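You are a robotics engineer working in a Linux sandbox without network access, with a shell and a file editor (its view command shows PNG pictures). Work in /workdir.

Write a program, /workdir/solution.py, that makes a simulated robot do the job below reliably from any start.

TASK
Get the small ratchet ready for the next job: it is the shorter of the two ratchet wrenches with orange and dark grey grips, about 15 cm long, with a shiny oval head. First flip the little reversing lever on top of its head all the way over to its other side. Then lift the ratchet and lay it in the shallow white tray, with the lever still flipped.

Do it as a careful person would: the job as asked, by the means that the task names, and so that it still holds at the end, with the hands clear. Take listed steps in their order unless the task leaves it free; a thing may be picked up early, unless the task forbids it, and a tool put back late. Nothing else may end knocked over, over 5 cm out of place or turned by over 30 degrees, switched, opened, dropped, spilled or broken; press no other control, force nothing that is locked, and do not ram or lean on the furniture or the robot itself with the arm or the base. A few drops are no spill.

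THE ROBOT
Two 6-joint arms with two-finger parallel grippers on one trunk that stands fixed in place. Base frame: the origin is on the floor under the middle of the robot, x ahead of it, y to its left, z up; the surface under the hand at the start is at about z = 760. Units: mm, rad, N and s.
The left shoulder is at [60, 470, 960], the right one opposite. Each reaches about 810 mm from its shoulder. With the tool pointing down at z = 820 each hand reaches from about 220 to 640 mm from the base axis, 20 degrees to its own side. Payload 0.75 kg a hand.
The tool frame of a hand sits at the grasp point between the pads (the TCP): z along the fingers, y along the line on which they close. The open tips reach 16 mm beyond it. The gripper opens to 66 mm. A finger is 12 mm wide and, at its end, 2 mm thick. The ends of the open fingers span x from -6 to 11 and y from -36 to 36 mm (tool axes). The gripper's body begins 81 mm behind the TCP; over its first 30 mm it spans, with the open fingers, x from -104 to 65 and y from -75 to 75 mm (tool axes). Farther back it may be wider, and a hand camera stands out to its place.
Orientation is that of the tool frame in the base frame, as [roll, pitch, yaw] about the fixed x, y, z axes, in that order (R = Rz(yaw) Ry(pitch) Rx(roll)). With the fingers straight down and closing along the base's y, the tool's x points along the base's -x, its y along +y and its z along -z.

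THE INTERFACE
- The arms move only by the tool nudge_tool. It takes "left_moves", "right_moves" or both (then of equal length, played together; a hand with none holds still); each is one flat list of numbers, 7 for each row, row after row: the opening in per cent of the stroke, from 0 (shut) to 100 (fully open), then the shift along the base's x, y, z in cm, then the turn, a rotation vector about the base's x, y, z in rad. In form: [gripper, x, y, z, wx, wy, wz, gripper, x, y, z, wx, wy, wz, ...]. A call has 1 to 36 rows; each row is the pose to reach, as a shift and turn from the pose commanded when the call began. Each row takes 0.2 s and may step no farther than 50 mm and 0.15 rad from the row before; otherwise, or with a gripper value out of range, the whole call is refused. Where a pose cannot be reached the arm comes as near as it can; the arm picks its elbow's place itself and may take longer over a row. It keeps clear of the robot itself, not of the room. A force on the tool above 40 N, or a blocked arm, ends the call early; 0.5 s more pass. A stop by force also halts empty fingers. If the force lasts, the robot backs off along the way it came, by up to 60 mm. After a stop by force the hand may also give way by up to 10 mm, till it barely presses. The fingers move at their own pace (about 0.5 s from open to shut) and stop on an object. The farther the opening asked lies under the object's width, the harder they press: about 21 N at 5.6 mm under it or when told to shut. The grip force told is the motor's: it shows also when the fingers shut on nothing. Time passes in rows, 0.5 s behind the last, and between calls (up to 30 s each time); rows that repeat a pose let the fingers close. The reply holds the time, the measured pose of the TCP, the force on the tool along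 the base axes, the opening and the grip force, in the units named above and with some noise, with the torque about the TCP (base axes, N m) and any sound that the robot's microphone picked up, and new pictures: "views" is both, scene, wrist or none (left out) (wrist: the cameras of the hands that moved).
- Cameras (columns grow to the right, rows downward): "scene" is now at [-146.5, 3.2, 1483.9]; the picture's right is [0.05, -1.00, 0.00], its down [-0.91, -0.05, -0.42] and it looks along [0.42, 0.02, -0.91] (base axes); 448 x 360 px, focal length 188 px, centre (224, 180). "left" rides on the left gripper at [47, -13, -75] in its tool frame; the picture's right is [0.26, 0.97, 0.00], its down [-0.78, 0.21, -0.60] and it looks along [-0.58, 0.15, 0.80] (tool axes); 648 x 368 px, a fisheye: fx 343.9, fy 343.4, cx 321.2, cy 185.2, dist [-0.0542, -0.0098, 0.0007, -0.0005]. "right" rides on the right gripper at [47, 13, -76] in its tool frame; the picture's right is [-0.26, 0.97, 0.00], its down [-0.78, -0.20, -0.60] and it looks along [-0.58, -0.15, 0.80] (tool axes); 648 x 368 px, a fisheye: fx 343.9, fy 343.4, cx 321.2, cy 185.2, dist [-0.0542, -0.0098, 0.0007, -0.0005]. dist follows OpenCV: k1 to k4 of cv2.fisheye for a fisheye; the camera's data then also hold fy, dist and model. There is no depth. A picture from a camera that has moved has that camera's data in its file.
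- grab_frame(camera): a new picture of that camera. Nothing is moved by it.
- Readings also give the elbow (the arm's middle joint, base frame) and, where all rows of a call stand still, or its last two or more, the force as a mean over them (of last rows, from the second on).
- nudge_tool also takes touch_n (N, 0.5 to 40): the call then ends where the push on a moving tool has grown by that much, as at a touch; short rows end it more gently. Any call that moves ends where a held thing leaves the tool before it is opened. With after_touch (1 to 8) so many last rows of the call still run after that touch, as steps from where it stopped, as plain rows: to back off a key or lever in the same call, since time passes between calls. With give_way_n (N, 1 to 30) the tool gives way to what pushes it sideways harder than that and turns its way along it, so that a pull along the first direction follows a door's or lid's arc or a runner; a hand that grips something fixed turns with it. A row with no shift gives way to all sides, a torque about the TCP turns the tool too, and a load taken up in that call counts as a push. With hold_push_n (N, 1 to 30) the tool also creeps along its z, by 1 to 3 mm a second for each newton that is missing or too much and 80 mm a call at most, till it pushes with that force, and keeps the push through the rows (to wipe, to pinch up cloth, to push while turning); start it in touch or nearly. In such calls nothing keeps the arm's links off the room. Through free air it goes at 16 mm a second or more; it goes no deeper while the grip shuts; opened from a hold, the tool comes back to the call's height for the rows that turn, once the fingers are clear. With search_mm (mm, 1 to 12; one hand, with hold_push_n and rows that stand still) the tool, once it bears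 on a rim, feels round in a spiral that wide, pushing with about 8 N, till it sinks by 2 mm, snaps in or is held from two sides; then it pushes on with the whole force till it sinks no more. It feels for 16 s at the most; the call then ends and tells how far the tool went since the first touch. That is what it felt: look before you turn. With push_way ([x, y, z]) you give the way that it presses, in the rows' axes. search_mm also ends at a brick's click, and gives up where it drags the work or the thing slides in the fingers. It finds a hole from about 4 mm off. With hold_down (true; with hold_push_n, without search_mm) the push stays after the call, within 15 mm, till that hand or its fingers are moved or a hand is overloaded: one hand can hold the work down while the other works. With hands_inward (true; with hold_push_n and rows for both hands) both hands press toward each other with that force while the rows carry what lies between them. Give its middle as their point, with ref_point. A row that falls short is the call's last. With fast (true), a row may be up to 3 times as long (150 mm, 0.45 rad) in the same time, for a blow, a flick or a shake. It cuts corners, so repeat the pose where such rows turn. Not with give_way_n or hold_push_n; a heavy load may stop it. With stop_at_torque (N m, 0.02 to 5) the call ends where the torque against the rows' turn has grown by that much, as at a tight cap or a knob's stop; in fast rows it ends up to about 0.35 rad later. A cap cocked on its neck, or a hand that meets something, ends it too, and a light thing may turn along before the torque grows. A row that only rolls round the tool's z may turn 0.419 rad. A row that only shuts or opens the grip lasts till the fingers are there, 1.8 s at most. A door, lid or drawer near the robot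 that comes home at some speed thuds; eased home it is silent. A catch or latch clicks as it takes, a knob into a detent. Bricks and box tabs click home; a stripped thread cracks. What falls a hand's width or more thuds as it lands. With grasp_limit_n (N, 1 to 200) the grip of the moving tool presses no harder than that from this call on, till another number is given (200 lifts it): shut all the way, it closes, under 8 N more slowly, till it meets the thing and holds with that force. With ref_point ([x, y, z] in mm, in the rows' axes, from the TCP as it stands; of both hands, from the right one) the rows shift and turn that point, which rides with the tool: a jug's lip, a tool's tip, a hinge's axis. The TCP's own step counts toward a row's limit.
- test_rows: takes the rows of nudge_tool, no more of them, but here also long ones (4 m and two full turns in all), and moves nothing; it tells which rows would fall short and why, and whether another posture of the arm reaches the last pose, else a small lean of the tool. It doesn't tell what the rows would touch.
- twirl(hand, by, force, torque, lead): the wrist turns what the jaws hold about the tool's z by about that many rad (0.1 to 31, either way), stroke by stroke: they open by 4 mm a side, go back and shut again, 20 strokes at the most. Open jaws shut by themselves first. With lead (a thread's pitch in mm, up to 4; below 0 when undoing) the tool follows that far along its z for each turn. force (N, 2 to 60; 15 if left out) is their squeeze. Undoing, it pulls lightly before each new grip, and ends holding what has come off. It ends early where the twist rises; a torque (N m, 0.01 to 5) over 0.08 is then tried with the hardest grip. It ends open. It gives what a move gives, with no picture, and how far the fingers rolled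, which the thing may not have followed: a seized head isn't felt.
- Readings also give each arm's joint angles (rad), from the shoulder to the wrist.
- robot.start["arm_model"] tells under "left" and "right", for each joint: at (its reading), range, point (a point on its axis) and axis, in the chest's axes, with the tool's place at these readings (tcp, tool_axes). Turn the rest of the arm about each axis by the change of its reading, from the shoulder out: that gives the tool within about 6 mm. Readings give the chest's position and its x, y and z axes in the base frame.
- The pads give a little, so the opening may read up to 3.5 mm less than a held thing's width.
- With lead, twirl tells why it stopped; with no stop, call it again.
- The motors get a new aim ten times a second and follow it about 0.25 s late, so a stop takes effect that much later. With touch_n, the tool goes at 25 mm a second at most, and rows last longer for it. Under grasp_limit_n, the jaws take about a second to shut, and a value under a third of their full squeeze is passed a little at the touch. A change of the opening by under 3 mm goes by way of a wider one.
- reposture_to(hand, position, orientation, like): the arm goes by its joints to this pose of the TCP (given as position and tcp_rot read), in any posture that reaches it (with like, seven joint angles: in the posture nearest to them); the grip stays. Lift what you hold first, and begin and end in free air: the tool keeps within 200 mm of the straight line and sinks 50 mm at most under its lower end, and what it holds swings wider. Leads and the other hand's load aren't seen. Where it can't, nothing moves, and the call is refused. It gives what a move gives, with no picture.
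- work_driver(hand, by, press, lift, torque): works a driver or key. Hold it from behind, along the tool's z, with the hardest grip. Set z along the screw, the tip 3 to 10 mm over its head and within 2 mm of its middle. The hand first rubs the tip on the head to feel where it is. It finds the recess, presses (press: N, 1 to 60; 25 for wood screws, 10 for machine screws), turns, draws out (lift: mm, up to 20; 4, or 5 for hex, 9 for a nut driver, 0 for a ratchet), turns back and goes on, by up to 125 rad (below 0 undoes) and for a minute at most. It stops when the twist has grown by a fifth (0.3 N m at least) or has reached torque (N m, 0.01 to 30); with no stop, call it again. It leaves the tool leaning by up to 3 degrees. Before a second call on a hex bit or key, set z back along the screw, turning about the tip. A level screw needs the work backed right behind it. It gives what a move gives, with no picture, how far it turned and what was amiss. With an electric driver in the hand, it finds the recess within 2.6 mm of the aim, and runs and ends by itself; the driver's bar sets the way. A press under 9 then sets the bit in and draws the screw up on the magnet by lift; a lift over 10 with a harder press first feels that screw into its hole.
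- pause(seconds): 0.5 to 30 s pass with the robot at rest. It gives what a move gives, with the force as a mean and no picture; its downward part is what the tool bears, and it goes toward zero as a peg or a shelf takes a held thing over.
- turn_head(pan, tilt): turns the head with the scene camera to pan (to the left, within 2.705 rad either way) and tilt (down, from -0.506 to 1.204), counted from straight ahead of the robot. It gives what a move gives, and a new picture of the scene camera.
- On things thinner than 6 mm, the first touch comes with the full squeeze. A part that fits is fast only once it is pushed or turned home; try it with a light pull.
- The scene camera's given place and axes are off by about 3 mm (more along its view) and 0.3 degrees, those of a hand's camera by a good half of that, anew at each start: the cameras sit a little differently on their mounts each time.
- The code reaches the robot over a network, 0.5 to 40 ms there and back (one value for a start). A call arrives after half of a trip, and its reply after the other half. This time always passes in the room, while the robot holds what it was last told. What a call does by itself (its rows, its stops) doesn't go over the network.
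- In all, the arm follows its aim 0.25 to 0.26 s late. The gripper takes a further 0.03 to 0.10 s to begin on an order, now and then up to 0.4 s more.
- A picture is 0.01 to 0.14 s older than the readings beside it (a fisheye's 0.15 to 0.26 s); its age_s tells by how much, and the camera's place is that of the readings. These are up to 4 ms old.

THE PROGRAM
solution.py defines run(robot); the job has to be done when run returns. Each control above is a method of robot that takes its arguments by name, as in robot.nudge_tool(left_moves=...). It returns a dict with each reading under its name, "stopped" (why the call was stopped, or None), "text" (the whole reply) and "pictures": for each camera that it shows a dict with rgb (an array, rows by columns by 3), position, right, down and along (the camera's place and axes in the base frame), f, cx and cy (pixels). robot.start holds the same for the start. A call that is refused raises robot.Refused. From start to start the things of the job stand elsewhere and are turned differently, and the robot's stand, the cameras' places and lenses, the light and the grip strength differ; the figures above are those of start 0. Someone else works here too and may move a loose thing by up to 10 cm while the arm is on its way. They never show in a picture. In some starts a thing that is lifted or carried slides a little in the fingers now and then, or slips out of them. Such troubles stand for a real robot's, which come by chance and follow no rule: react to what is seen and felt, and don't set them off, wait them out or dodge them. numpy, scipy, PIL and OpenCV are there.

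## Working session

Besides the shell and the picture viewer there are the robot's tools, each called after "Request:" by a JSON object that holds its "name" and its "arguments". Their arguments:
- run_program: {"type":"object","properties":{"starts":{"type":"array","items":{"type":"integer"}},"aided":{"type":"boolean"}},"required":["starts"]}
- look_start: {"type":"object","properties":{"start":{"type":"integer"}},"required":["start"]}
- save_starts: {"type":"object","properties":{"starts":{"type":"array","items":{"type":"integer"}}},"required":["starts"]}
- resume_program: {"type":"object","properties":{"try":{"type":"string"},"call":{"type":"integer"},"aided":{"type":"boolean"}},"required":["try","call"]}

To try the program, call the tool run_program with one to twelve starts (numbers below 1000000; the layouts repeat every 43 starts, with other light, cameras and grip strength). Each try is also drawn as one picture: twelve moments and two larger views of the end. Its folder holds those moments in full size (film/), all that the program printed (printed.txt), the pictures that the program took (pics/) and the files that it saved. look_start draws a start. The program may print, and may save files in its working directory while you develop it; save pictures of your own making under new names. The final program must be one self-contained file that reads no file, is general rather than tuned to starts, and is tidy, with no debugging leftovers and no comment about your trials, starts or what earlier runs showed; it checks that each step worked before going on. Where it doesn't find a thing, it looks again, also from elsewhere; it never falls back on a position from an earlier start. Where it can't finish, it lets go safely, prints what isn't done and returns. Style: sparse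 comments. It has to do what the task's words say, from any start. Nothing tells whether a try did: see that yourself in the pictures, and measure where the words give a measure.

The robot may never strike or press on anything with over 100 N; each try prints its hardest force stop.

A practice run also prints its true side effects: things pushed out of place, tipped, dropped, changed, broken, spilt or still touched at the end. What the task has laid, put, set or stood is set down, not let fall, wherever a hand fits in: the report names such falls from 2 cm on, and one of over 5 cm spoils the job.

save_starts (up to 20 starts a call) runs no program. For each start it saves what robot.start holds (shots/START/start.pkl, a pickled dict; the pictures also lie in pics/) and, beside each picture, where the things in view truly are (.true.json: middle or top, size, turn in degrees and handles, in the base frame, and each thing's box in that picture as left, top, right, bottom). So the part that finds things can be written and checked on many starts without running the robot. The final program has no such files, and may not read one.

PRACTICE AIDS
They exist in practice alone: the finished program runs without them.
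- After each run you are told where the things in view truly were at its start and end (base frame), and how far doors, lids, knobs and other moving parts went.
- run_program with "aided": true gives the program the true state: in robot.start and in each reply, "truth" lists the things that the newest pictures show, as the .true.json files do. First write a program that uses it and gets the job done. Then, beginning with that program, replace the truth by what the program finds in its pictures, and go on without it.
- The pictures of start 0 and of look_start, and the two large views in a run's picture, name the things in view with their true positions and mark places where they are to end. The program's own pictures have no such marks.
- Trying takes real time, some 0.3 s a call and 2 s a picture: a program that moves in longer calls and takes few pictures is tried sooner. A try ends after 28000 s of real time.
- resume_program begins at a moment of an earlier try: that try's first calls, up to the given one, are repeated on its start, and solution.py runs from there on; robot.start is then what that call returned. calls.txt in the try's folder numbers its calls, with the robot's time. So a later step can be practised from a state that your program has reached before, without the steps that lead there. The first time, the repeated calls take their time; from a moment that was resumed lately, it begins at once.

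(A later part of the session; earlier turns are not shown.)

View /workdir/tmp/m.png

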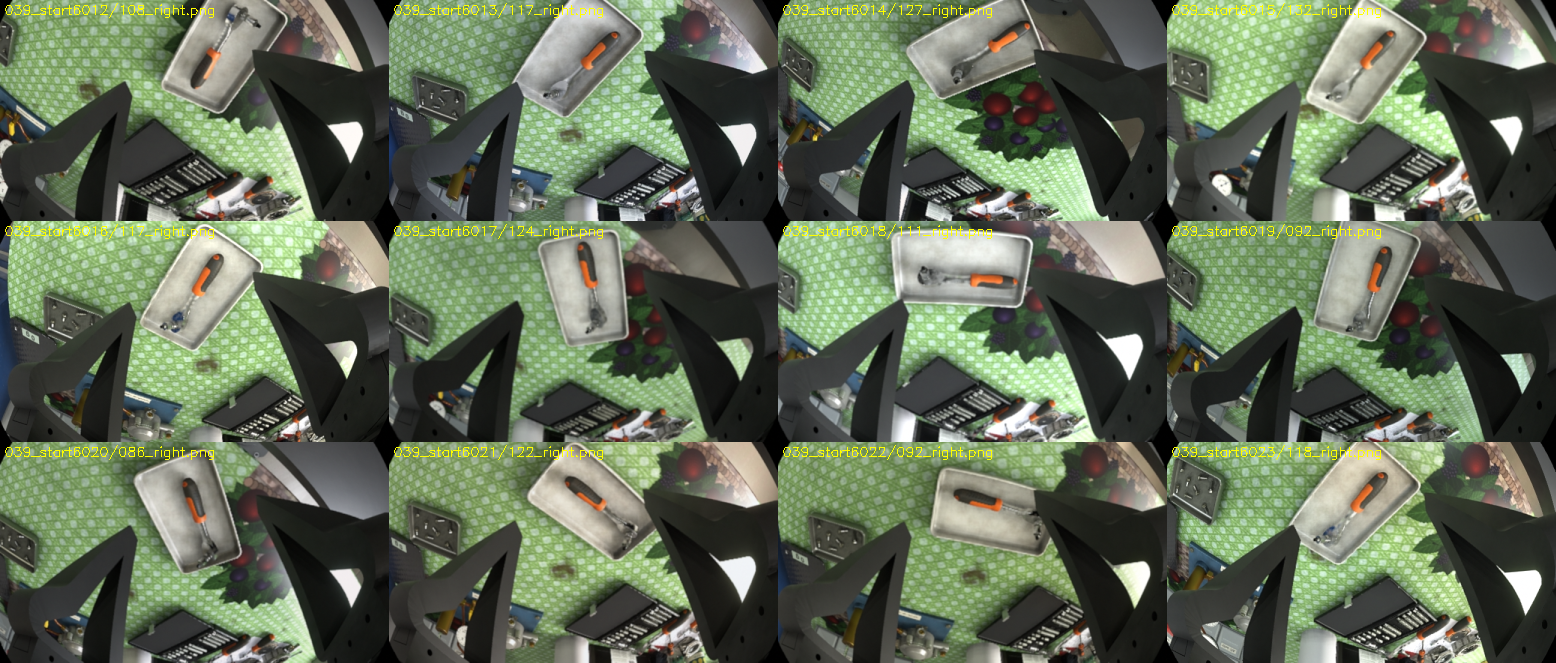

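Request:
{"name": "run_program", "arguments": {"starts": [6024,6025,6026,6027,6028,6029,6030,6031,6032,6033]}}

```text
start 6024: the program ran to its end; ended at 146 s after 109 calls; force stops 0; side effects: none; picture: runs/040_start6024/film.png
truly, at the start (base frame, mm): small ratchet middle [490.0, 62.0, 771.0], turned -27.0 degrees; spares tray top [428.0, -201.0, 763.0], turned 155.0 degrees; star bit socket middle [442.0, 99.0, 791.0], turned -27.0 degrees; small ratchet drive middle [439.0, 93.0, 779.0], turned to 0.0 degrees (shut 0.0, open 360.0); spares tray middle [428.0, -201.0, 771.0], turned 155.0 degrees; spinner handle middle [635.0, 256.0, 772.0], turned 100.0 degrees; long spline bit middle [618.0, 78.0, 774.0], turned -102.0 degrees; long spline bit middle [633.0, 75.0, 774.0], turned -102.0 degrees; long hex bit middle [648.0, 73.0, 774.0], turned -102.0 degrees; long hex bit middle [664.0, 69.0, 774.0], turned -102.0 degrees; worn sealing ring middle [642.0, 322.0, 769.0], turned -90.0 degrees; reducer cover middle [646.0, 321.0, 766.0], turned -90.0 degrees; big ratchet middle [713.0, 156.0, 778.0], turned 177.0 degrees; long star bit middle [701.0, 61.0, 774.0], turned -102.0 degrees; bit case catch middle [656.0, -105.0, 785.0], turned to -0.0 degrees (shut 0.0, open 25.0); bit case middle [707.0, 66.0, 770.0], turned -102.0 degrees
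truly, at the end (base frame, mm): small ratchet reverse lever middle [462.0, -219.0, 769.0], turned to 25.0 degrees (shut -25.0, open 25.0); small ratchet middle [421.0, -205.0, 775.0], turned 155.0 degrees; spares tray top [427.0, -205.0, 763.0], turned 155.0 degrees; star bit socket middle [468.0, -242.0, 794.0], turned 155.0 degrees; spares tray middle [427.0, -205.0, 771.0], turned 155.0 degrees; small ratchet release button middle [477.0, -226.0, 770.0], slid to -0.0 (shut 0.0, open 3.0); loose bolt middle [587.0, -437.0, 768.0], turned 68.0 degrees; loose bolt middle [580.0, -463.0, 768.0], turned -21.0 degrees; spinner handle middle [635.0, 256.0, 772.0], turned 100.0 degrees; bolt tray middle [610.0, -480.0, 770.0], turned -88.0 degrees; loose bolt middle [583.0, -529.0, 768.0], turned -33.0 degrees; reducer cover middle [646.0, 321.0, 766.0], turned -90.0 degrees; reducer body middle [647.0, 412.0, 783.0], turned -90.0 degrees
truly, parts that move: small ratchet drive turns from 0 (shut) to 360 (open) degrees: 0 at the start, 0 to 0 on the way, -0 at the end; bit case catch turns from 0 (shut) to 25 (open) degrees: -0 at the start, -0 to -0 on the way, -0 at the end; bit case lid turns from 0 (shut) to 180 (open) degrees: 180 at the start, 180 to 180 on the way, 180 at the end; small ratchet reverse lever turns from -25 (shut) to 25 (open) degrees: -25 at the start, -25 to 25 on the way, 25 at the end; small ratchet release button slides from 0 (shut) to 3 (open) mm: -0 at the start, -0 to -0 on the way, -0 at the end; test pump slides from 0 (shut) to 55 (open) mm: -0 at the start, -0 to -0 on the way, -0 at the end; vent valve turns from 0 (shut) to 90 (open) degrees: 0 at the start, 0 to 0 on the way, 0 at the end

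start 6025: the program ran to its end; ended at 138 s after 107 calls; force stops 0; side effects: none; picture: runs/040_start6025/film.png
truly, at the start (base frame, mm): small ratchet middle [440.0, 123.0, 771.0], turned 58.0 degrees; spares tray top [400.0, -150.0, 763.0], turned 49.0 degrees; star bit socket middle [399.0, 78.0, 791.0], turned 58.0 degrees; spares tray middle [400.0, -150.0, 771.0], turned 49.0 degrees; small ratchet drive middle [405.0, 75.0, 779.0], turned to 0.0 degrees (shut 0.0, open 360.0); long spline bit middle [618.0, 179.0, 774.0], turned -102.0 degrees; long spline bit middle [633.0, 175.0, 774.0], turned -102.0 degrees; spinner handle middle [635.0, 356.0, 772.0], turned 100.0 degrees; long hex bit middle [648.0, 173.0, 774.0], turned -102.0 degrees; long hex bit middle [664.0, 169.0, 774.0], turned -102.0 degrees; big ratchet middle [713.0, 256.0, 778.0], turned 177.0 degrees; long star bit middle [701.0, 161.0, 774.0], turned -102.0 degrees; bit case middle [706.0, 166.0, 770.0], turned -102.0 degrees; long star bit middle [718.0, 158.0, 774.0], turned -102.0 degrees; worn sealing ring middle [642.0, 422.0, 769.0], turned -90.0 degrees; bit case lid middle [682.0, 52.0, 772.0], turned to 180.0 degrees (shut 0.0, open 180.0)
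truly, at the end (base frame, mm): small ratchet reverse lever middle [419.0, -117.0, 770.0], turned to 25.0 degrees (shut -25.0, open 25.0); small ratchet middle [395.0, -154.0, 775.0], turned -131.0 degrees; spares tray top [402.0, -152.0, 763.0], turned 49.0 degrees; spares tray middle [402.0, -152.0, 771.0], turned 49.0 degrees; star bit socket middle [445.0, -120.0, 793.0], turned -131.0 degrees; small ratchet release button middle [429.0, -105.0, 772.0], slid to -0.0 (shut 0.0, open 3.0); loose bolt middle [581.0, -362.0, 768.0], turned -21.0 degrees; loose bolt middle [587.0, -337.0, 768.0], turned 68.0 degrees; spinner handle middle [635.0, 356.0, 772.0], turned 100.0 degrees; loose bolt middle [606.0, -401.0, 768.0], turned 111.0 degrees; bolt tray middle [610.0, -380.0, 770.0], turned -88.0 degrees; reducer cover middle [646.0, 421.0, 766.0], turned -90.0 degrees; long spline bit middle [618.0, 179.0, 774.0], turned -102.0 degrees; long spline bit middle [633.0, 175.0, 774.0], turned -102.0 degrees; long hex bit middle [648.0, 173.0, 774.0], turned -102.0 degrees; reducer body middle [647.0, 512.0, 783.0], turned -90.0 degrees
truly, parts that move: small ratchet drive turns from 0 (shut) to 360 (open) degrees: 0 at the start, 0 to 0 on the way, -0 at the end; bit case lid turns from 0 (shut) to 180 (open) degrees: 180 at the start, 180 to 180 on the way, 180 at the end; bit case catch turns from 0 (shut) to 25 (open) degrees: -0 at the start, -0 to -0 on the way, -0 at the end; small ratchet reverse lever turns from -25 (shut) to 25 (open) degrees: -25 at the start, -25 to 25 on the way, 25 at the end; small ratchet release button slides from 0 (shut) to 3 (open) mm: -0 at the start, -0 to -0 on the way, -0 at the end; test pump slides from 0 (shut) to 55 (open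) mm: -0 at the start, -0 to -0 on the way, -0 at the end; vent valve turns from 0 (shut) to 90 (open) degrees: 0 at the start, 0 to 0 on the way, 0 at the end

start 6026: the program ran to its end; ended at 100 s after 76 calls; force stops 0; side effects: none; picture: runs/040_start6026/film.png
truly, at the start (base frame, mm): small ratchet middle [277.0, 83.0, 771.0], turned -170.0 degrees; spares tray top [438.0, -192.0, 763.0], turned 46.0 degrees; star bit socket middle [337.0, 83.0, 791.0], turned -170.0 degrees; spares tray middle [438.0, -192.0, 771.0], turned 46.0 degrees; small ratchet drive middle [336.0, 89.0, 779.0], turned to 0.0 degrees (shut 0.0, open 360.0); bit case catch middle [606.0, -105.0, 785.0], turned to -0.0 degrees (shut 0.0, open 25.0); spinner handle middle [585.0, 256.0, 772.0], turned 100.0 degrees; long spline bit middle [568.0, 78.0, 774.0], turned -102.0 degrees; long spline bit middle [583.0, 75.0, 774.0], turned -102.0 degrees; bit case lid middle [632.0, -48.0, 772.0], turned to 180.0 degrees (shut 0.0, open 180.0); long hex bit middle [598.0, 73.0, 774.0], turned -102.0 degrees; long hex bit middle [614.0, 69.0, 774.0], turned -102.0 degrees; worn sealing ring middle [592.0, 322.0, 769.0], turned -90.0 degrees; reducer cover middle [596.0, 321.0, 766.0], turned -90.0 degrees; big ratchet middle [663.0, 156.0, 778.0], turned 177.0 degrees; bolt tray middle [560.0, -480.0, 770.0], turned -88.0 degrees
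truly, at the end (base frame, mm): small ratchet reverse lever middle [469.0, -149.0, 769.0], turned to 25.0 degrees (shut -25.0, open 25.0); small ratchet middle [438.0, -180.0, 775.0], turned -140.0 degrees; spares tray top [438.0, -196.0, 763.0], turned 46.0 degrees; spares tray middle [438.0, -196.0, 771.0], turned 46.0 degrees; star bit socket middle [492.0, -153.0, 794.0], turned -140.0 degrees; loose bolt middle [537.0, -437.0, 768.0], turned 68.0 degrees; small ratchet release button middle [481.0, -138.0, 770.0], slid to -0.0 (shut 0.0, open 3.0); loose bolt middle [530.0, -463.0, 768.0], turned -21.0 degrees; spinner handle middle [585.0, 256.0, 772.0], turned 100.0 degrees; worn sealing ring middle [592.0, 322.0, 769.0], turned -90.0 degrees; loose bolt middle [562.0, -473.0, 768.0], turned 13.0 degrees; reducer cover middle [596.0, 321.0, 766.0], turned -90.0 degrees; loose bolt middle [586.0, -438.0, 768.0], turned -86.0 degrees; bolt tray middle [560.0, -480.0, 770.0], turned -88.0 degrees; reducer body middle [597.0, 412.0, 783.0], turned -90.0 degrees; loose bolt middle [556.0, -501.0, 768.0], turned 111.0 degrees
truly, parts that move: small ratchet drive turns from 0 (shut) to 360 (open) degrees: 0 at the start, 0 to 0 on the way, -0 at the end; bit case catch turns from 0 (shut) to 25 (open) degrees: -0 at the start, -0 to -0 on the way, -0 at the end; bit case lid turns from 0 (shut) to 180 (open) degrees: 180 at the start, 180 to 180 on the way, 180 at the end; test pump slides from 0 (shut) to 55 (open) mm: -0 at the start, -0 to -0 on the way, -0 at the end; small ratchet reverse lever turns from -25 (shut) to 25 (open) degrees: -25 at the start, -25 to 25 on the way, 25 at the end; small ratchet release button slides from 0 (shut) to 3 (open) mm: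 -0 at the start, -0 to -0 on the way, -0 at the end; vent valve turns from 0 (shut) to 90 (open) degrees: 0 at the start, 0 to 0 on the way, 0 at the end

start 6027: the program ran to its end; ended at 131 s after 96 calls; force stops 0; side effects: none; picture: runs/040_start6027/film.png
truly, at the start (base frame, mm): small ratchet middle [315.0, 61.0, 771.0], turned 93.0 degrees; spares tray top [318.0, -170.0, 763.0], turned -41.0 degrees; star bit socket middle [308.0, 1.0, 791.0], turned 93.0 degrees; small ratchet drive middle [314.0, 1.0, 779.0], turned to 0.0 degrees (shut 0.0, open 360.0); spares tray middle [318.0, -170.0, 771.0], turned -41.0 degrees; long spline bit middle [568.0, 128.0, 774.0], turned -102.0 degrees; long spline bit middle [583.0, 125.0, 774.0], turned -102.0 degrees; long hex bit middle [598.0, 123.0, 774.0], turned -102.0 degrees; long hex bit middle [614.0, 119.0, 774.0], turned -102.0 degrees; spinner handle middle [585.0, 306.0, 772.0], turned 100.0 degrees; long star bit middle [651.0, 111.0, 774.0], turned -102.0 degrees; bit case lid middle [632.0, 2.0, 772.0], turned to 180.0 degrees (shut 0.0, open 180.0); big ratchet middle [663.0, 206.0, 778.0], turned 177.0 degrees; bit case middle [657.0, 116.0, 770.0], turned -102.0 degrees; bolt tray middle [560.0, -430.0, 770.0], turned -88.0 degrees; long star bit middle [668.0, 108.0, 774.0], turned -102.0 degrees
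truly, at the end (base frame, mm): small ratchet reverse lever middle [353.0, -191.0, 770.0], turned to 25.0 degrees (shut -25.0, open 25.0); small ratchet middle [318.0, -164.0, 775.0], turned 135.0 degrees; spares tray top [316.0, -171.0, 763.0], turned -41.0 degrees; star bit socket middle [349.0, -217.0, 793.0], turned 135.0 degrees; small ratchet release button middle [364.0, -202.0, 772.0], slid to -0.0 (shut 0.0, open 3.0); spares tray middle [316.0, -171.0, 771.0], turned -41.0 degrees; loose bolt middle [537.0, -387.0, 768.0], turned 68.0 degrees; loose bolt middle [530.0, -413.0, 768.0], turned -21.0 degrees; spinner handle middle [585.0, 306.0, 772.0], turned 100.0 degrees; loose bolt middle [562.0, -423.0, 768.0], turned 13.0 degrees; loose bolt middle [556.0, -451.0, 768.0], turned 111.0 degrees; loose bolt middle [533.0, -479.0, 768.0], turned -33.0 degrees; bolt tray middle [560.0, -430.0, 770.0], turned -88.0 degrees; loose bolt middle [586.0, -388.0, 768.0], turned -86.0 degrees; worn sealing ring middle [592.0, 372.0, 769.0], turned -90.0 degrees; reducer cover middle [596.0, 371.0, 766.0], turned -90.0 degrees
truly, parts that move: small ratchet drive turns from 0 (shut) to 360 (open) degrees: 0 at the start, 0 to 0 on the way, -0 at the end; bit case lid turns from 0 (shut) to 180 (open) degrees: 180 at the start, 180 to 180 on the way, 180 at the end; test pump slides from 0 (shut) to 55 (open) mm: -0 at the start, -0 to -0 on the way, -0 at the end; bit case catch turns from 0 (shut) to 25 (open) degrees: -0 at the start, -0 to -0 on the way, -0 at the end; small ratchet reverse lever turns from -25 (shut) to 25 (open) degrees: -25 at the start, -25 to 25 on the way, 25 at the end; small ratchet release button slides from 0 (shut) to 3 (open) mm: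 -0 at the start, -0 to -0 on the way, -0 at the end

start 6028: the program ran to its end; ended at 103 s after 81 calls; force stops 0; side effects: none; picture: runs/040_start6028/film.png
truly, at the start (base frame, mm): small ratchet middle [266.0, -28.0, 771.0], turned -101.0 degrees; spares tray top [386.0, -213.0, 763.0], turned -72.0 degrees; star bit socket middle [288.0, 28.0, 791.0], turned -101.0 degrees; small ratchet drive middle [281.0, 29.0, 779.0], turned to 0.0 degrees (shut 0.0, open 360.0); spares tray middle [386.0, -213.0, 771.0], turned -72.0 degrees; loose bolt middle [537.0, -337.0, 768.0], turned 68.0 degrees; bit case catch middle [606.0, -5.0, 785.0], turned to -0.0 degrees (shut 0.0, open 25.0); loose bolt middle [530.0, -363.0, 768.0], turned -21.0 degrees; long spline bit middle [568.0, 178.0, 774.0], turned -102.0 degrees; long spline bit middle [583.0, 175.0, 774.0], turned -102.0 degrees; loose bolt middle [562.0, -373.0, 768.0], turned 13.0 degrees; bit case lid middle [632.0, 52.0, 772.0], turned to 180.0 degrees (shut 0.0, open 180.0); long hex bit middle [598.0, 173.0, 774.0], turned -102.0 degrees; loose bolt middle [586.0, -338.0, 768.0], turned -86.0 degrees; bolt tray middle [560.0, -380.0, 770.0], turned -88.0 degrees; loose bolt middle [556.0, -401.0, 768.0], turned 111.0 degrees
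truly, at the end (base frame, mm): small ratchet reverse lever middle [364.0, -165.0, 769.0], turned to 25.0 degrees (shut -25.0, open 25.0); small ratchet middle [383.0, -204.0, 775.0], turned -70.0 degrees; spares tray top [392.0, -210.0, 763.0], turned -72.0 degrees; spares tray middle [392.0, -210.0, 771.0], turned -72.0 degrees; star bit socket middle [376.0, -144.0, 794.0], turned -70.0 degrees; small ratchet drive middle [368.0, -147.0, 783.0], turned to -0.0 degrees (shut 0.0, open 360.0); small ratchet release button middle [359.0, -150.0, 770.0], slid to -0.0 (shut 0.0, open 3.0); loose bolt middle [530.0, -363.0, 768.0], turned -21.0 degrees; loose bolt middle [537.0, -337.0, 768.0], turned 68.0 degrees; loose bolt middle [533.0, -429.0, 768.0], turned -33.0 degrees; loose bolt middle [556.0, -401.0, 768.0], turned 111.0 degrees; loose bolt middle [562.0, -373.0, 768.0], turned 13.0 degrees; bolt tray middle [560.0, -380.0, 770.0], turned -88.0 degrees; spinner handle middle [585.0, 356.0, 772.0], turned 100.0 degrees; loose bolt middle [586.0, -338.0, 768.0], turned -86.0 degrees; loose bolt middle [584.0, -391.0, 768.0], turned -37.0 degrees
truly, parts that move: small ratchet drive turns from 0 (shut) to 360 (open) degrees: 0 at the start, 0 to 0 on the way, -0 at the end; bit case catch turns from 0 (shut) to 25 (open) degrees: -0 at the start, -0 to -0 on the way, -0 at the end; bit case lid turns from 0 (shut) to 180 (open) degrees: 180 at the start, 180 to 180 on the way, 180 at the end; small ratchet reverse lever turns from -25 (shut) to 25 (open) degrees: -25 at the start, -25 to 25 on the way, 25 at the end; small ratchet release button slides from 0 (shut) to 3 (open) mm: -0 at the start, -0 to -0 on the way, -0 at the end; test pump slides from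 0 (shut) to 55 (open) mm: -0 at the start, -0 to -0 on the way, -0 at the end

start 6029: the program ran to its end; ended at 133 s after 102 calls; force stops 0; side effects: none; picture: runs/040_start6029/film.png
truly, at the start (base frame, mm): small ratchet middle [307.0, 120.0, 771.0], turned -177.0 degrees; spares tray top [450.0, -175.0, 763.0], turned -73.0 degrees; star bit socket middle [367.0, 112.0, 791.0], turned -177.0 degrees; small ratchet drive middle [366.0, 118.0, 779.0], turned to 0.0 degrees (shut 0.0, open 360.0); spares tray middle [450.0, -175.0, 771.0], turned -73.0 degrees; long spline bit middle [618.0, 178.0, 774.0], turned -102.0 degrees; spinner handle middle [635.0, 356.0, 772.0], turned 100.0 degrees; long spline bit middle [633.0, 175.0, 774.0], turned -102.0 degrees; long hex bit middle [648.0, 173.0, 774.0], turned -102.0 degrees; long hex bit middle [664.0, 169.0, 774.0], turned -102.0 degrees; big ratchet middle [713.0, 256.0, 778.0], turned 177.0 degrees; worn sealing ring middle [642.0, 422.0, 769.0], turned -90.0 degrees; long star bit middle [701.0, 161.0, 774.0], turned -102.0 degrees; reducer cover middle [646.0, 421.0, 766.0], turned -90.0 degrees; bit case middle [707.0, 166.0, 770.0], turned -102.0 degrees; long star bit middle [718.0, 158.0, 774.0], turned -102.0 degrees
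truly, at the end (base frame, mm): small ratchet reverse lever middle [434.0, -131.0, 769.0], turned to 25.0 degrees (shut -25.0, open 25.0); small ratchet middle [452.0, -170.0, 775.0], turned -72.0 degrees; spares tray top [454.0, -173.0, 763.0], turned -73.0 degrees; spares tray middle [454.0, -173.0, 771.0], turned -73.0 degrees; star bit socket middle [447.0, -110.0, 794.0], turned -72.0 degrees; small ratchet release button middle [429.0, -115.0, 770.0], slid to -0.0 (shut 0.0, open 3.0); loose bolt middle [580.0, -363.0, 768.0], turned -21.0 degrees; loose bolt middle [587.0, -337.0, 768.0], turned 68.0 degrees; loose bolt middle [583.0, -429.0, 768.0], turned -33.0 degrees; spinner handle middle [635.0, 356.0, 772.0], turned 100.0 degrees; bolt tray middle [610.0, -380.0, 770.0], turned -88.0 degrees; loose bolt middle [636.0, -338.0, 768.0], turned -86.0 degrees; reducer cover middle [646.0, 421.0, 766.0], turned -90.0 degrees; long spline bit middle [618.0, 178.0, 774.0], turned -102.0 degrees; long spline bit middle [633.0, 175.0, 774.0], turned -102.0 degrees; long hex bit middle [648.0, 173.0, 774.0], turned -102.0 degrees
truly, parts that move: small ratchet drive turns from 0 (shut) to 360 (open) degrees: 0 at the start, 0 to 0 on the way, 0 at the end; bit case catch turns from 0 (shut) to 25 (open) degrees: -0 at the start, -0 to -0 on the way, -0 at the end; bit case lid turns from 0 (shut) to 180 (open) degrees: 180 at the start, 180 to 180 on the way, 180 at the end; small ratchet reverse lever turns from -25 (shut) to 25 (open) degrees: -25 at the start, -25 to 25 on the way, 25 at the end; small ratchet release button slides from 0 (shut) to 3 (open) mm: -0 at the start, -0 to -0 on the way, -0 at the end; test pump slides from 0 (shut) to 55 (open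) mm: -0 at the start, -0 to -0 on the way, -0 at the end

start 6030: the program ran to its end; ended at 143 s after 102 calls; force stops 0; side effects: none; picture: runs/040_start6030/film.png
truly, at the start (base frame, mm): small ratchet middle [474.0, 171.0, 771.0], turned 166.0 degrees; spares tray top [402.0, -179.0, 763.0], turned -102.0 degrees; star bit socket middle [529.0, 146.0, 791.0], turned 166.0 degrees; spares tray middle [402.0, -179.0, 771.0], turned -102.0 degrees; long spline bit middle [618.0, 178.0, 774.0], turned -102.0 degrees; long spline bit middle [633.0, 175.0, 774.0], turned -102.0 degrees; spinner handle middle [635.0, 356.0, 772.0], turned 100.0 degrees; long hex bit middle [648.0, 173.0, 774.0], turned -102.0 degrees; long hex bit middle [664.0, 169.0, 774.0], turned -102.0 degrees; big ratchet middle [713.0, 256.0, 778.0], turned 177.0 degrees; long star bit middle [701.0, 161.0, 774.0], turned -102.0 degrees; bit case middle [707.0, 166.0, 770.0], turned -102.0 degrees; worn sealing ring middle [642.0, 422.0, 769.0], turned -90.0 degrees; bit case lid middle [682.0, 52.0, 772.0], turned to 180.0 degrees (shut 0.0, open 180.0); bit case catch middle [656.0, -5.0, 785.0], turned to -0.0 degrees (shut 0.0, open 25.0); reducer cover middle [646.0, 421.0, 766.0], turned -90.0 degrees
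truly, at the end (base frame, mm): small ratchet reverse lever middle [401.0, -139.0, 769.0], turned to 25.0 degrees (shut -25.0, open 25.0); small ratchet middle [397.0, -182.0, 775.0], turned -101.0 degrees; spares tray top [408.0, -179.0, 763.0], turned -102.0 degrees; spares tray middle [408.0, -179.0, 771.0], turned -102.0 degrees; star bit socket middle [422.0, -127.0, 794.0], turned -101.0 degrees; small ratchet release button middle [405.0, -123.0, 770.0], slid to -0.0 (shut 0.0, open 3.0); loose bolt middle [580.0, -363.0, 768.0], turned -21.0 degrees; loose bolt middle [587.0, -337.0, 768.0], turned 68.0 degrees; loose bolt middle [583.0, -429.0, 768.0], turned -33.0 degrees; loose bolt middle [612.0, -373.0, 768.0], turned 13.0 degrees; spinner handle middle [635.0, 356.0, 772.0], turned 100.0 degrees; bolt tray middle [610.0, -380.0, 770.0], turned -88.0 degrees; loose bolt middle [636.0, -338.0, 768.0], turned -86.0 degrees; reducer cover middle [646.0, 421.0, 766.0], turned -90.0 degrees; long spline bit middle [618.0, 178.0, 774.0], turned -102.0 degrees; reducer body middle [647.0, 512.0, 783.0], turned -90.0 degrees
truly, parts that move: bit case lid turns from 0 (shut) to 180 (open) degrees: 180 at the start, 180 to 180 on the way, 180 at the end; bit case catch turns from 0 (shut) to 25 (open) degrees: -0 at the start, -0 to -0 on the way, -0 at the end; small ratchet drive turns from 0 (shut) to 360 (open) degrees: 0 at the start, 0 to 0 on the way, -0 at the end; small ratchet reverse lever turns from -25 (shut) to 25 (open) degrees: -25 at the start, -25 to 25 on the way, 25 at the end; small ratchet release button slides from 0 (shut) to 3 (open) mm: -0 at the start, -0 to -0 on the way, -0 at the end; test pump slides from 0 (shut) to 55 (open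) mm: -0 at the start, -0 to -0 on the way, -0 at the end; pressure screw turns from 0 (shut) to 720 (open) degrees: 0 at the start, 0 to 0 on the way, 0 at the end

start 6031: the program ran to its end; ended at 112 s after 81 calls; force stops 0; side effects: none; picture: runs/040_start6031/film.png
truly, at the start (base frame, mm): small ratchet middle [450.0, 146.0, 771.0], turned 174.0 degrees; spares tray top [311.0, -17.0, 763.0], turned -109.0 degrees; spares tray middle [311.0, -17.0, 771.0], turned -109.0 degrees; long spline bit middle [568.0, 229.0, 774.0], turned -102.0 degrees; long spline bit middle [583.0, 225.0, 774.0], turned -102.0 degrees; long hex bit middle [598.0, 223.0, 774.0], turned -102.0 degrees; spinner handle middle [585.0, 406.0, 772.0], turned 100.0 degrees; long hex bit middle [614.0, 219.0, 774.0], turned -102.0 degrees; big ratchet middle [663.0, 306.0, 778.0], turned 177.0 degrees; long star bit middle [651.0, 211.0, 774.0], turned -102.0 degrees; bit case middle [656.0, 216.0, 770.0], turned -102.0 degrees; bit case catch middle [606.0, 45.0, 785.0], turned to -0.0 degrees (shut 0.0, open 25.0); bit case lid middle [632.0, 102.0, 772.0], turned to 180.0 degrees (shut 0.0, open 180.0); long star bit middle [668.0, 208.0, 774.0], turned -102.0 degrees; worn sealing ring middle [592.0, 472.0, 769.0], turned -90.0 degrees; reducer cover middle [596.0, 471.0, 766.0], turned -90.0 degrees
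truly, at the end (base frame, mm): small ratchet middle [295.0, -23.0, 775.0], turned 72.0 degrees; spares tray top [307.0, -16.0, 763.0], turned -110.0 degrees; loose bolt middle [531.0, -312.0, 768.0], turned -21.0 degrees; loose bolt middle [533.0, -379.0, 768.0], turned -33.0 degrees; loose bolt middle [537.0, -287.0, 768.0], turned 68.0 degrees; loose bolt middle [556.0, -351.0, 768.0], turned 111.0 degrees; loose bolt middle [562.0, -323.0, 768.0], turned 13.0 degrees; bolt tray middle [560.0, -330.0, 770.0], turned -88.0 degrees; spinner handle middle [585.0, 406.0, 772.0], turned 100.0 degrees; star bit socket middle [262.0, -74.0, 793.0], turned 72.0 degrees; small ratchet drive middle [271.0, -77.0, 783.0], turned to -0.0 degrees (shut 0.0, open 360.0); loose bolt middle [584.0, -341.0, 768.0], turned -37.0 degrees; loose bolt middle [586.0, -288.0, 768.0], turned -86.0 degrees; reducer cover middle [596.0, 471.0, 766.0], turned -90.0 degrees; spares tray middle [307.0, -16.0, 771.0], turned -110.0 degrees; big ratchet middle [663.0, 306.0, 778.0], turned 177.0 degrees
truly, parts that move: bit case catch turns from 0 (shut) to 25 (open) degrees: -0 at the start, -0 to -0 on the way, -0 at the end; bit case lid turns from 0 (shut) to 180 (open) degrees: 180 at the start, 180 to 180 on the way, 180 at the end; test pump slides from 0 (shut) to 55 (open) mm: -0 at the start, -0 to -0 on the way, -0 at the end; small ratchet drive turns from 0 (shut) to 360 (open) degrees: 0 at the start, 0 to 0 on the way, -0 at the end; small ratchet reverse lever turns from -25 (shut) to 25 (open) degrees: -25 at the start, -25 to 25 on the way, 25 at the end; small ratchet release button slides from 0 (shut) to 3 (open) mm: -0 at the start, -0 to -0 on the way, -0 at the end

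start 6032: the program ran to its end; ended at 101 s after 81 calls; force stops 0; side effects: none; picture: runs/040_start6032/film.png
truly, at the start (base frame, mm): small ratchet middle [346.0, 12.0, 771.0], turned -91.0 degrees; spares tray top [337.0, -182.0, 763.0], turned 39.0 degrees; spares tray middle [337.0, -182.0, 771.0], turned 39.0 degrees; star bit socket middle [358.0, 71.0, 791.0], turned -91.0 degrees; small ratchet drive middle [352.0, 71.0, 779.0], turned to 0.0 degrees (shut 0.0, open 360.0); bit case catch middle [606.0, -105.0, 785.0], turned to -0.0 degrees (shut 0.0, open 25.0); long spline bit middle [568.0, 78.0, 774.0], turned -102.0 degrees; long spline bit middle [583.0, 75.0, 774.0], turned -102.0 degrees; spinner handle middle [585.0, 256.0, 772.0], turned 100.0 degrees; long hex bit middle [598.0, 73.0, 774.0], turned -102.0 degrees; bit case lid middle [632.0, -48.0, 772.0], turned to 180.0 degrees (shut 0.0, open 180.0); long hex bit middle [614.0, 69.0, 774.0], turned -102.0 degrees; big ratchet middle [663.0, 156.0, 778.0], turned 177.0 degrees; long star bit middle [651.0, 61.0, 774.0], turned -102.0 degrees; bit case middle [657.0, 66.0, 770.0], turned -102.0 degrees; worn sealing ring middle [592.0, 322.0, 769.0], turned -90.0 degrees
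truly, at the end (base frame, mm): small ratchet reverse lever middle [362.0, -136.0, 770.0], turned to 25.0 degrees (shut -25.0, open 25.0); small ratchet middle [332.0, -167.0, 775.0], turned -141.0 degrees; spares tray top [340.0, -185.0, 763.0], turned 40.0 degrees; spares tray middle [340.0, -185.0, 771.0], turned 40.0 degrees; star bit socket middle [388.0, -143.0, 793.0], turned -141.0 degrees; small ratchet drive middle [382.0, -135.0, 783.0], turned to 0.0 degrees (shut 0.0, open 360.0); small ratchet release button middle [375.0, -126.0, 772.0], slid to -0.0 (shut 0.0, open 3.0); loose bolt middle [537.0, -437.0, 768.0], turned 68.0 degrees; loose bolt middle [530.0, -463.0, 768.0], turned -21.0 degrees; spinner handle middle [585.0, 256.0, 772.0], turned 100.0 degrees; loose bolt middle [562.0, -473.0, 768.0], turned 13.0 degrees; loose bolt middle [586.0, -438.0, 768.0], turned -86.0 degrees; bolt tray middle [560.0, -480.0, 770.0], turned -88.0 degrees; loose bolt middle [556.0, -501.0, 768.0], turned 111.0 degrees; loose bolt middle [533.0, -529.0, 768.0], turned -33.0 degrees; reducer cover middle [596.0, 321.0, 766.0], turned -90.0 degrees
truly, parts that move: small ratchet drive turns from 0 (shut) to 360 (open) degrees: 0 at the start, 0 to 0 on the way, 0 at the end; bit case catch turns from 0 (shut) to 25 (open) degrees: -0 at the start, -0 to -0 on the way, -0 at the end; bit case lid turns from 0 (shut) to 180 (open) degrees: 180 at the start, 180 to 180 on the way, 180 at the end; test pump slides from 0 (shut) to 55 (open) mm: -0 at the start, -0 to -0 on the way, -0 at the end; small ratchet reverse lever turns from -25 (shut) to 25 (open) degrees: -25 at the start, -25 to 25 on the way, 25 at the end; small ratchet release button slides from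 0 (shut) to 3 (open) mm: -0 at the start, -0 to -0 on the way, -0 at the end

start 6033: the program ran to its end; ended at 129 s after 98 calls; force stops 0; side effects: none; picture: runs/040_start6033/film.png
truly, at the start (base frame, mm): small ratchet middle [254.0, 95.0, 771.0], turned 96.0 degrees; spares tray top [338.0, -159.0, 763.0], turned -176.0 degrees; spares tray middle [338.0, -159.0, 771.0], turned -176.0 degrees; star bit socket middle [249.0, 35.0, 791.0], turned 96.0 degrees; small ratchet drive middle [255.0, 36.0, 779.0], turned to 0.0 degrees (shut 0.0, open 360.0); bit case catch middle [606.0, -155.0, 785.0], turned to -0.0 degrees (shut 0.0, open 25.0); bit case lid middle [632.0, -98.0, 772.0], turned to 180.0 degrees (shut 0.0, open 180.0); long spline bit middle [568.0, 28.0, 774.0], turned -102.0 degrees; spinner handle middle [585.0, 206.0, 772.0], turned 100.0 degrees; long spline bit middle [583.0, 25.0, 774.0], turned -102.0 degrees; long hex bit middle [598.0, 23.0, 774.0], turned -102.0 degrees; long hex bit middle [614.0, 19.0, 774.0], turned -102.0 degrees; worn sealing ring middle [592.0, 272.0, 769.0], turned -90.0 degrees; long star bit middle [651.0, 11.0, 774.0], turned -102.0 degrees; reducer cover middle [596.0, 271.0, 766.0], turned -90.0 degrees; short hex bit middle [681.0, -19.0, 774.0], turned -102.0 degrees
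truly, at the end (base frame, mm): small ratchet reverse lever middle [394.0, -152.0, 769.0], turned to 25.0 degrees (shut -25.0, open 25.0); small ratchet middle [350.0, -155.0, 775.0], turned 178.0 degrees; spares tray top [338.0, -163.0, 763.0], turned -176.0 degrees; star bit socket middle [409.0, -171.0, 794.0], turned 178.0 degrees; spares tray middle [338.0, -163.0, 771.0], turned -176.0 degrees; small ratchet release button middle [410.0, -153.0, 770.0], slid to -0.0 (shut 0.0, open 3.0); loose bolt middle [537.0, -487.0, 768.0], turned 68.0 degrees; spinner handle middle [585.0, 206.0, 772.0], turned 100.0 degrees; reducer body middle [597.0, 362.0, 783.0], turned -90.0 degrees; loose bolt middle [530.0, -513.0, 768.0], turned -21.0 degrees; worn sealing ring middle [592.0, 272.0, 769.0], turned -90.0 degrees; reducer cover middle [596.0, 271.0, 766.0], turned -90.0 degrees; loose bolt middle [586.0, -488.0, 768.0], turned -86.0 degrees; loose bolt middle [562.0, -523.0, 768.0], turned 13.0 degrees; bolt tray middle [560.0, -530.0, 770.0], turned -88.0 degrees; loose bolt middle [584.0, -541.0, 768.0], turned -37.0 degrees
truly, parts that move: small ratchet drive turns from 0 (shut) to 360 (open) degrees: 0 at the start, 0 to 0 on the way, -0 at the end; bit case catch turns from 0 (shut) to 25 (open) degrees: -0 at the start, -0 to -0 on the way, -0 at the end; bit case lid turns from 0 (shut) to 180 (open) degrees: 180 at the start, 180 to 180 on the way, 180 at the end; test pump slides from 0 (shut) to 55 (open) mm: -0 at the start, -0 to -0 on the way, -0 at the end; small ratchet reverse lever turns from -25 (shut) to 25 (open) degrees: -25 at the start, -25 to 25 on the way, 25 at the end; small ratchet release button slides from 0 (shut) to 3 (open)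 mm: -0 at the start, -0 to -0 on the way, -0 at the end
```

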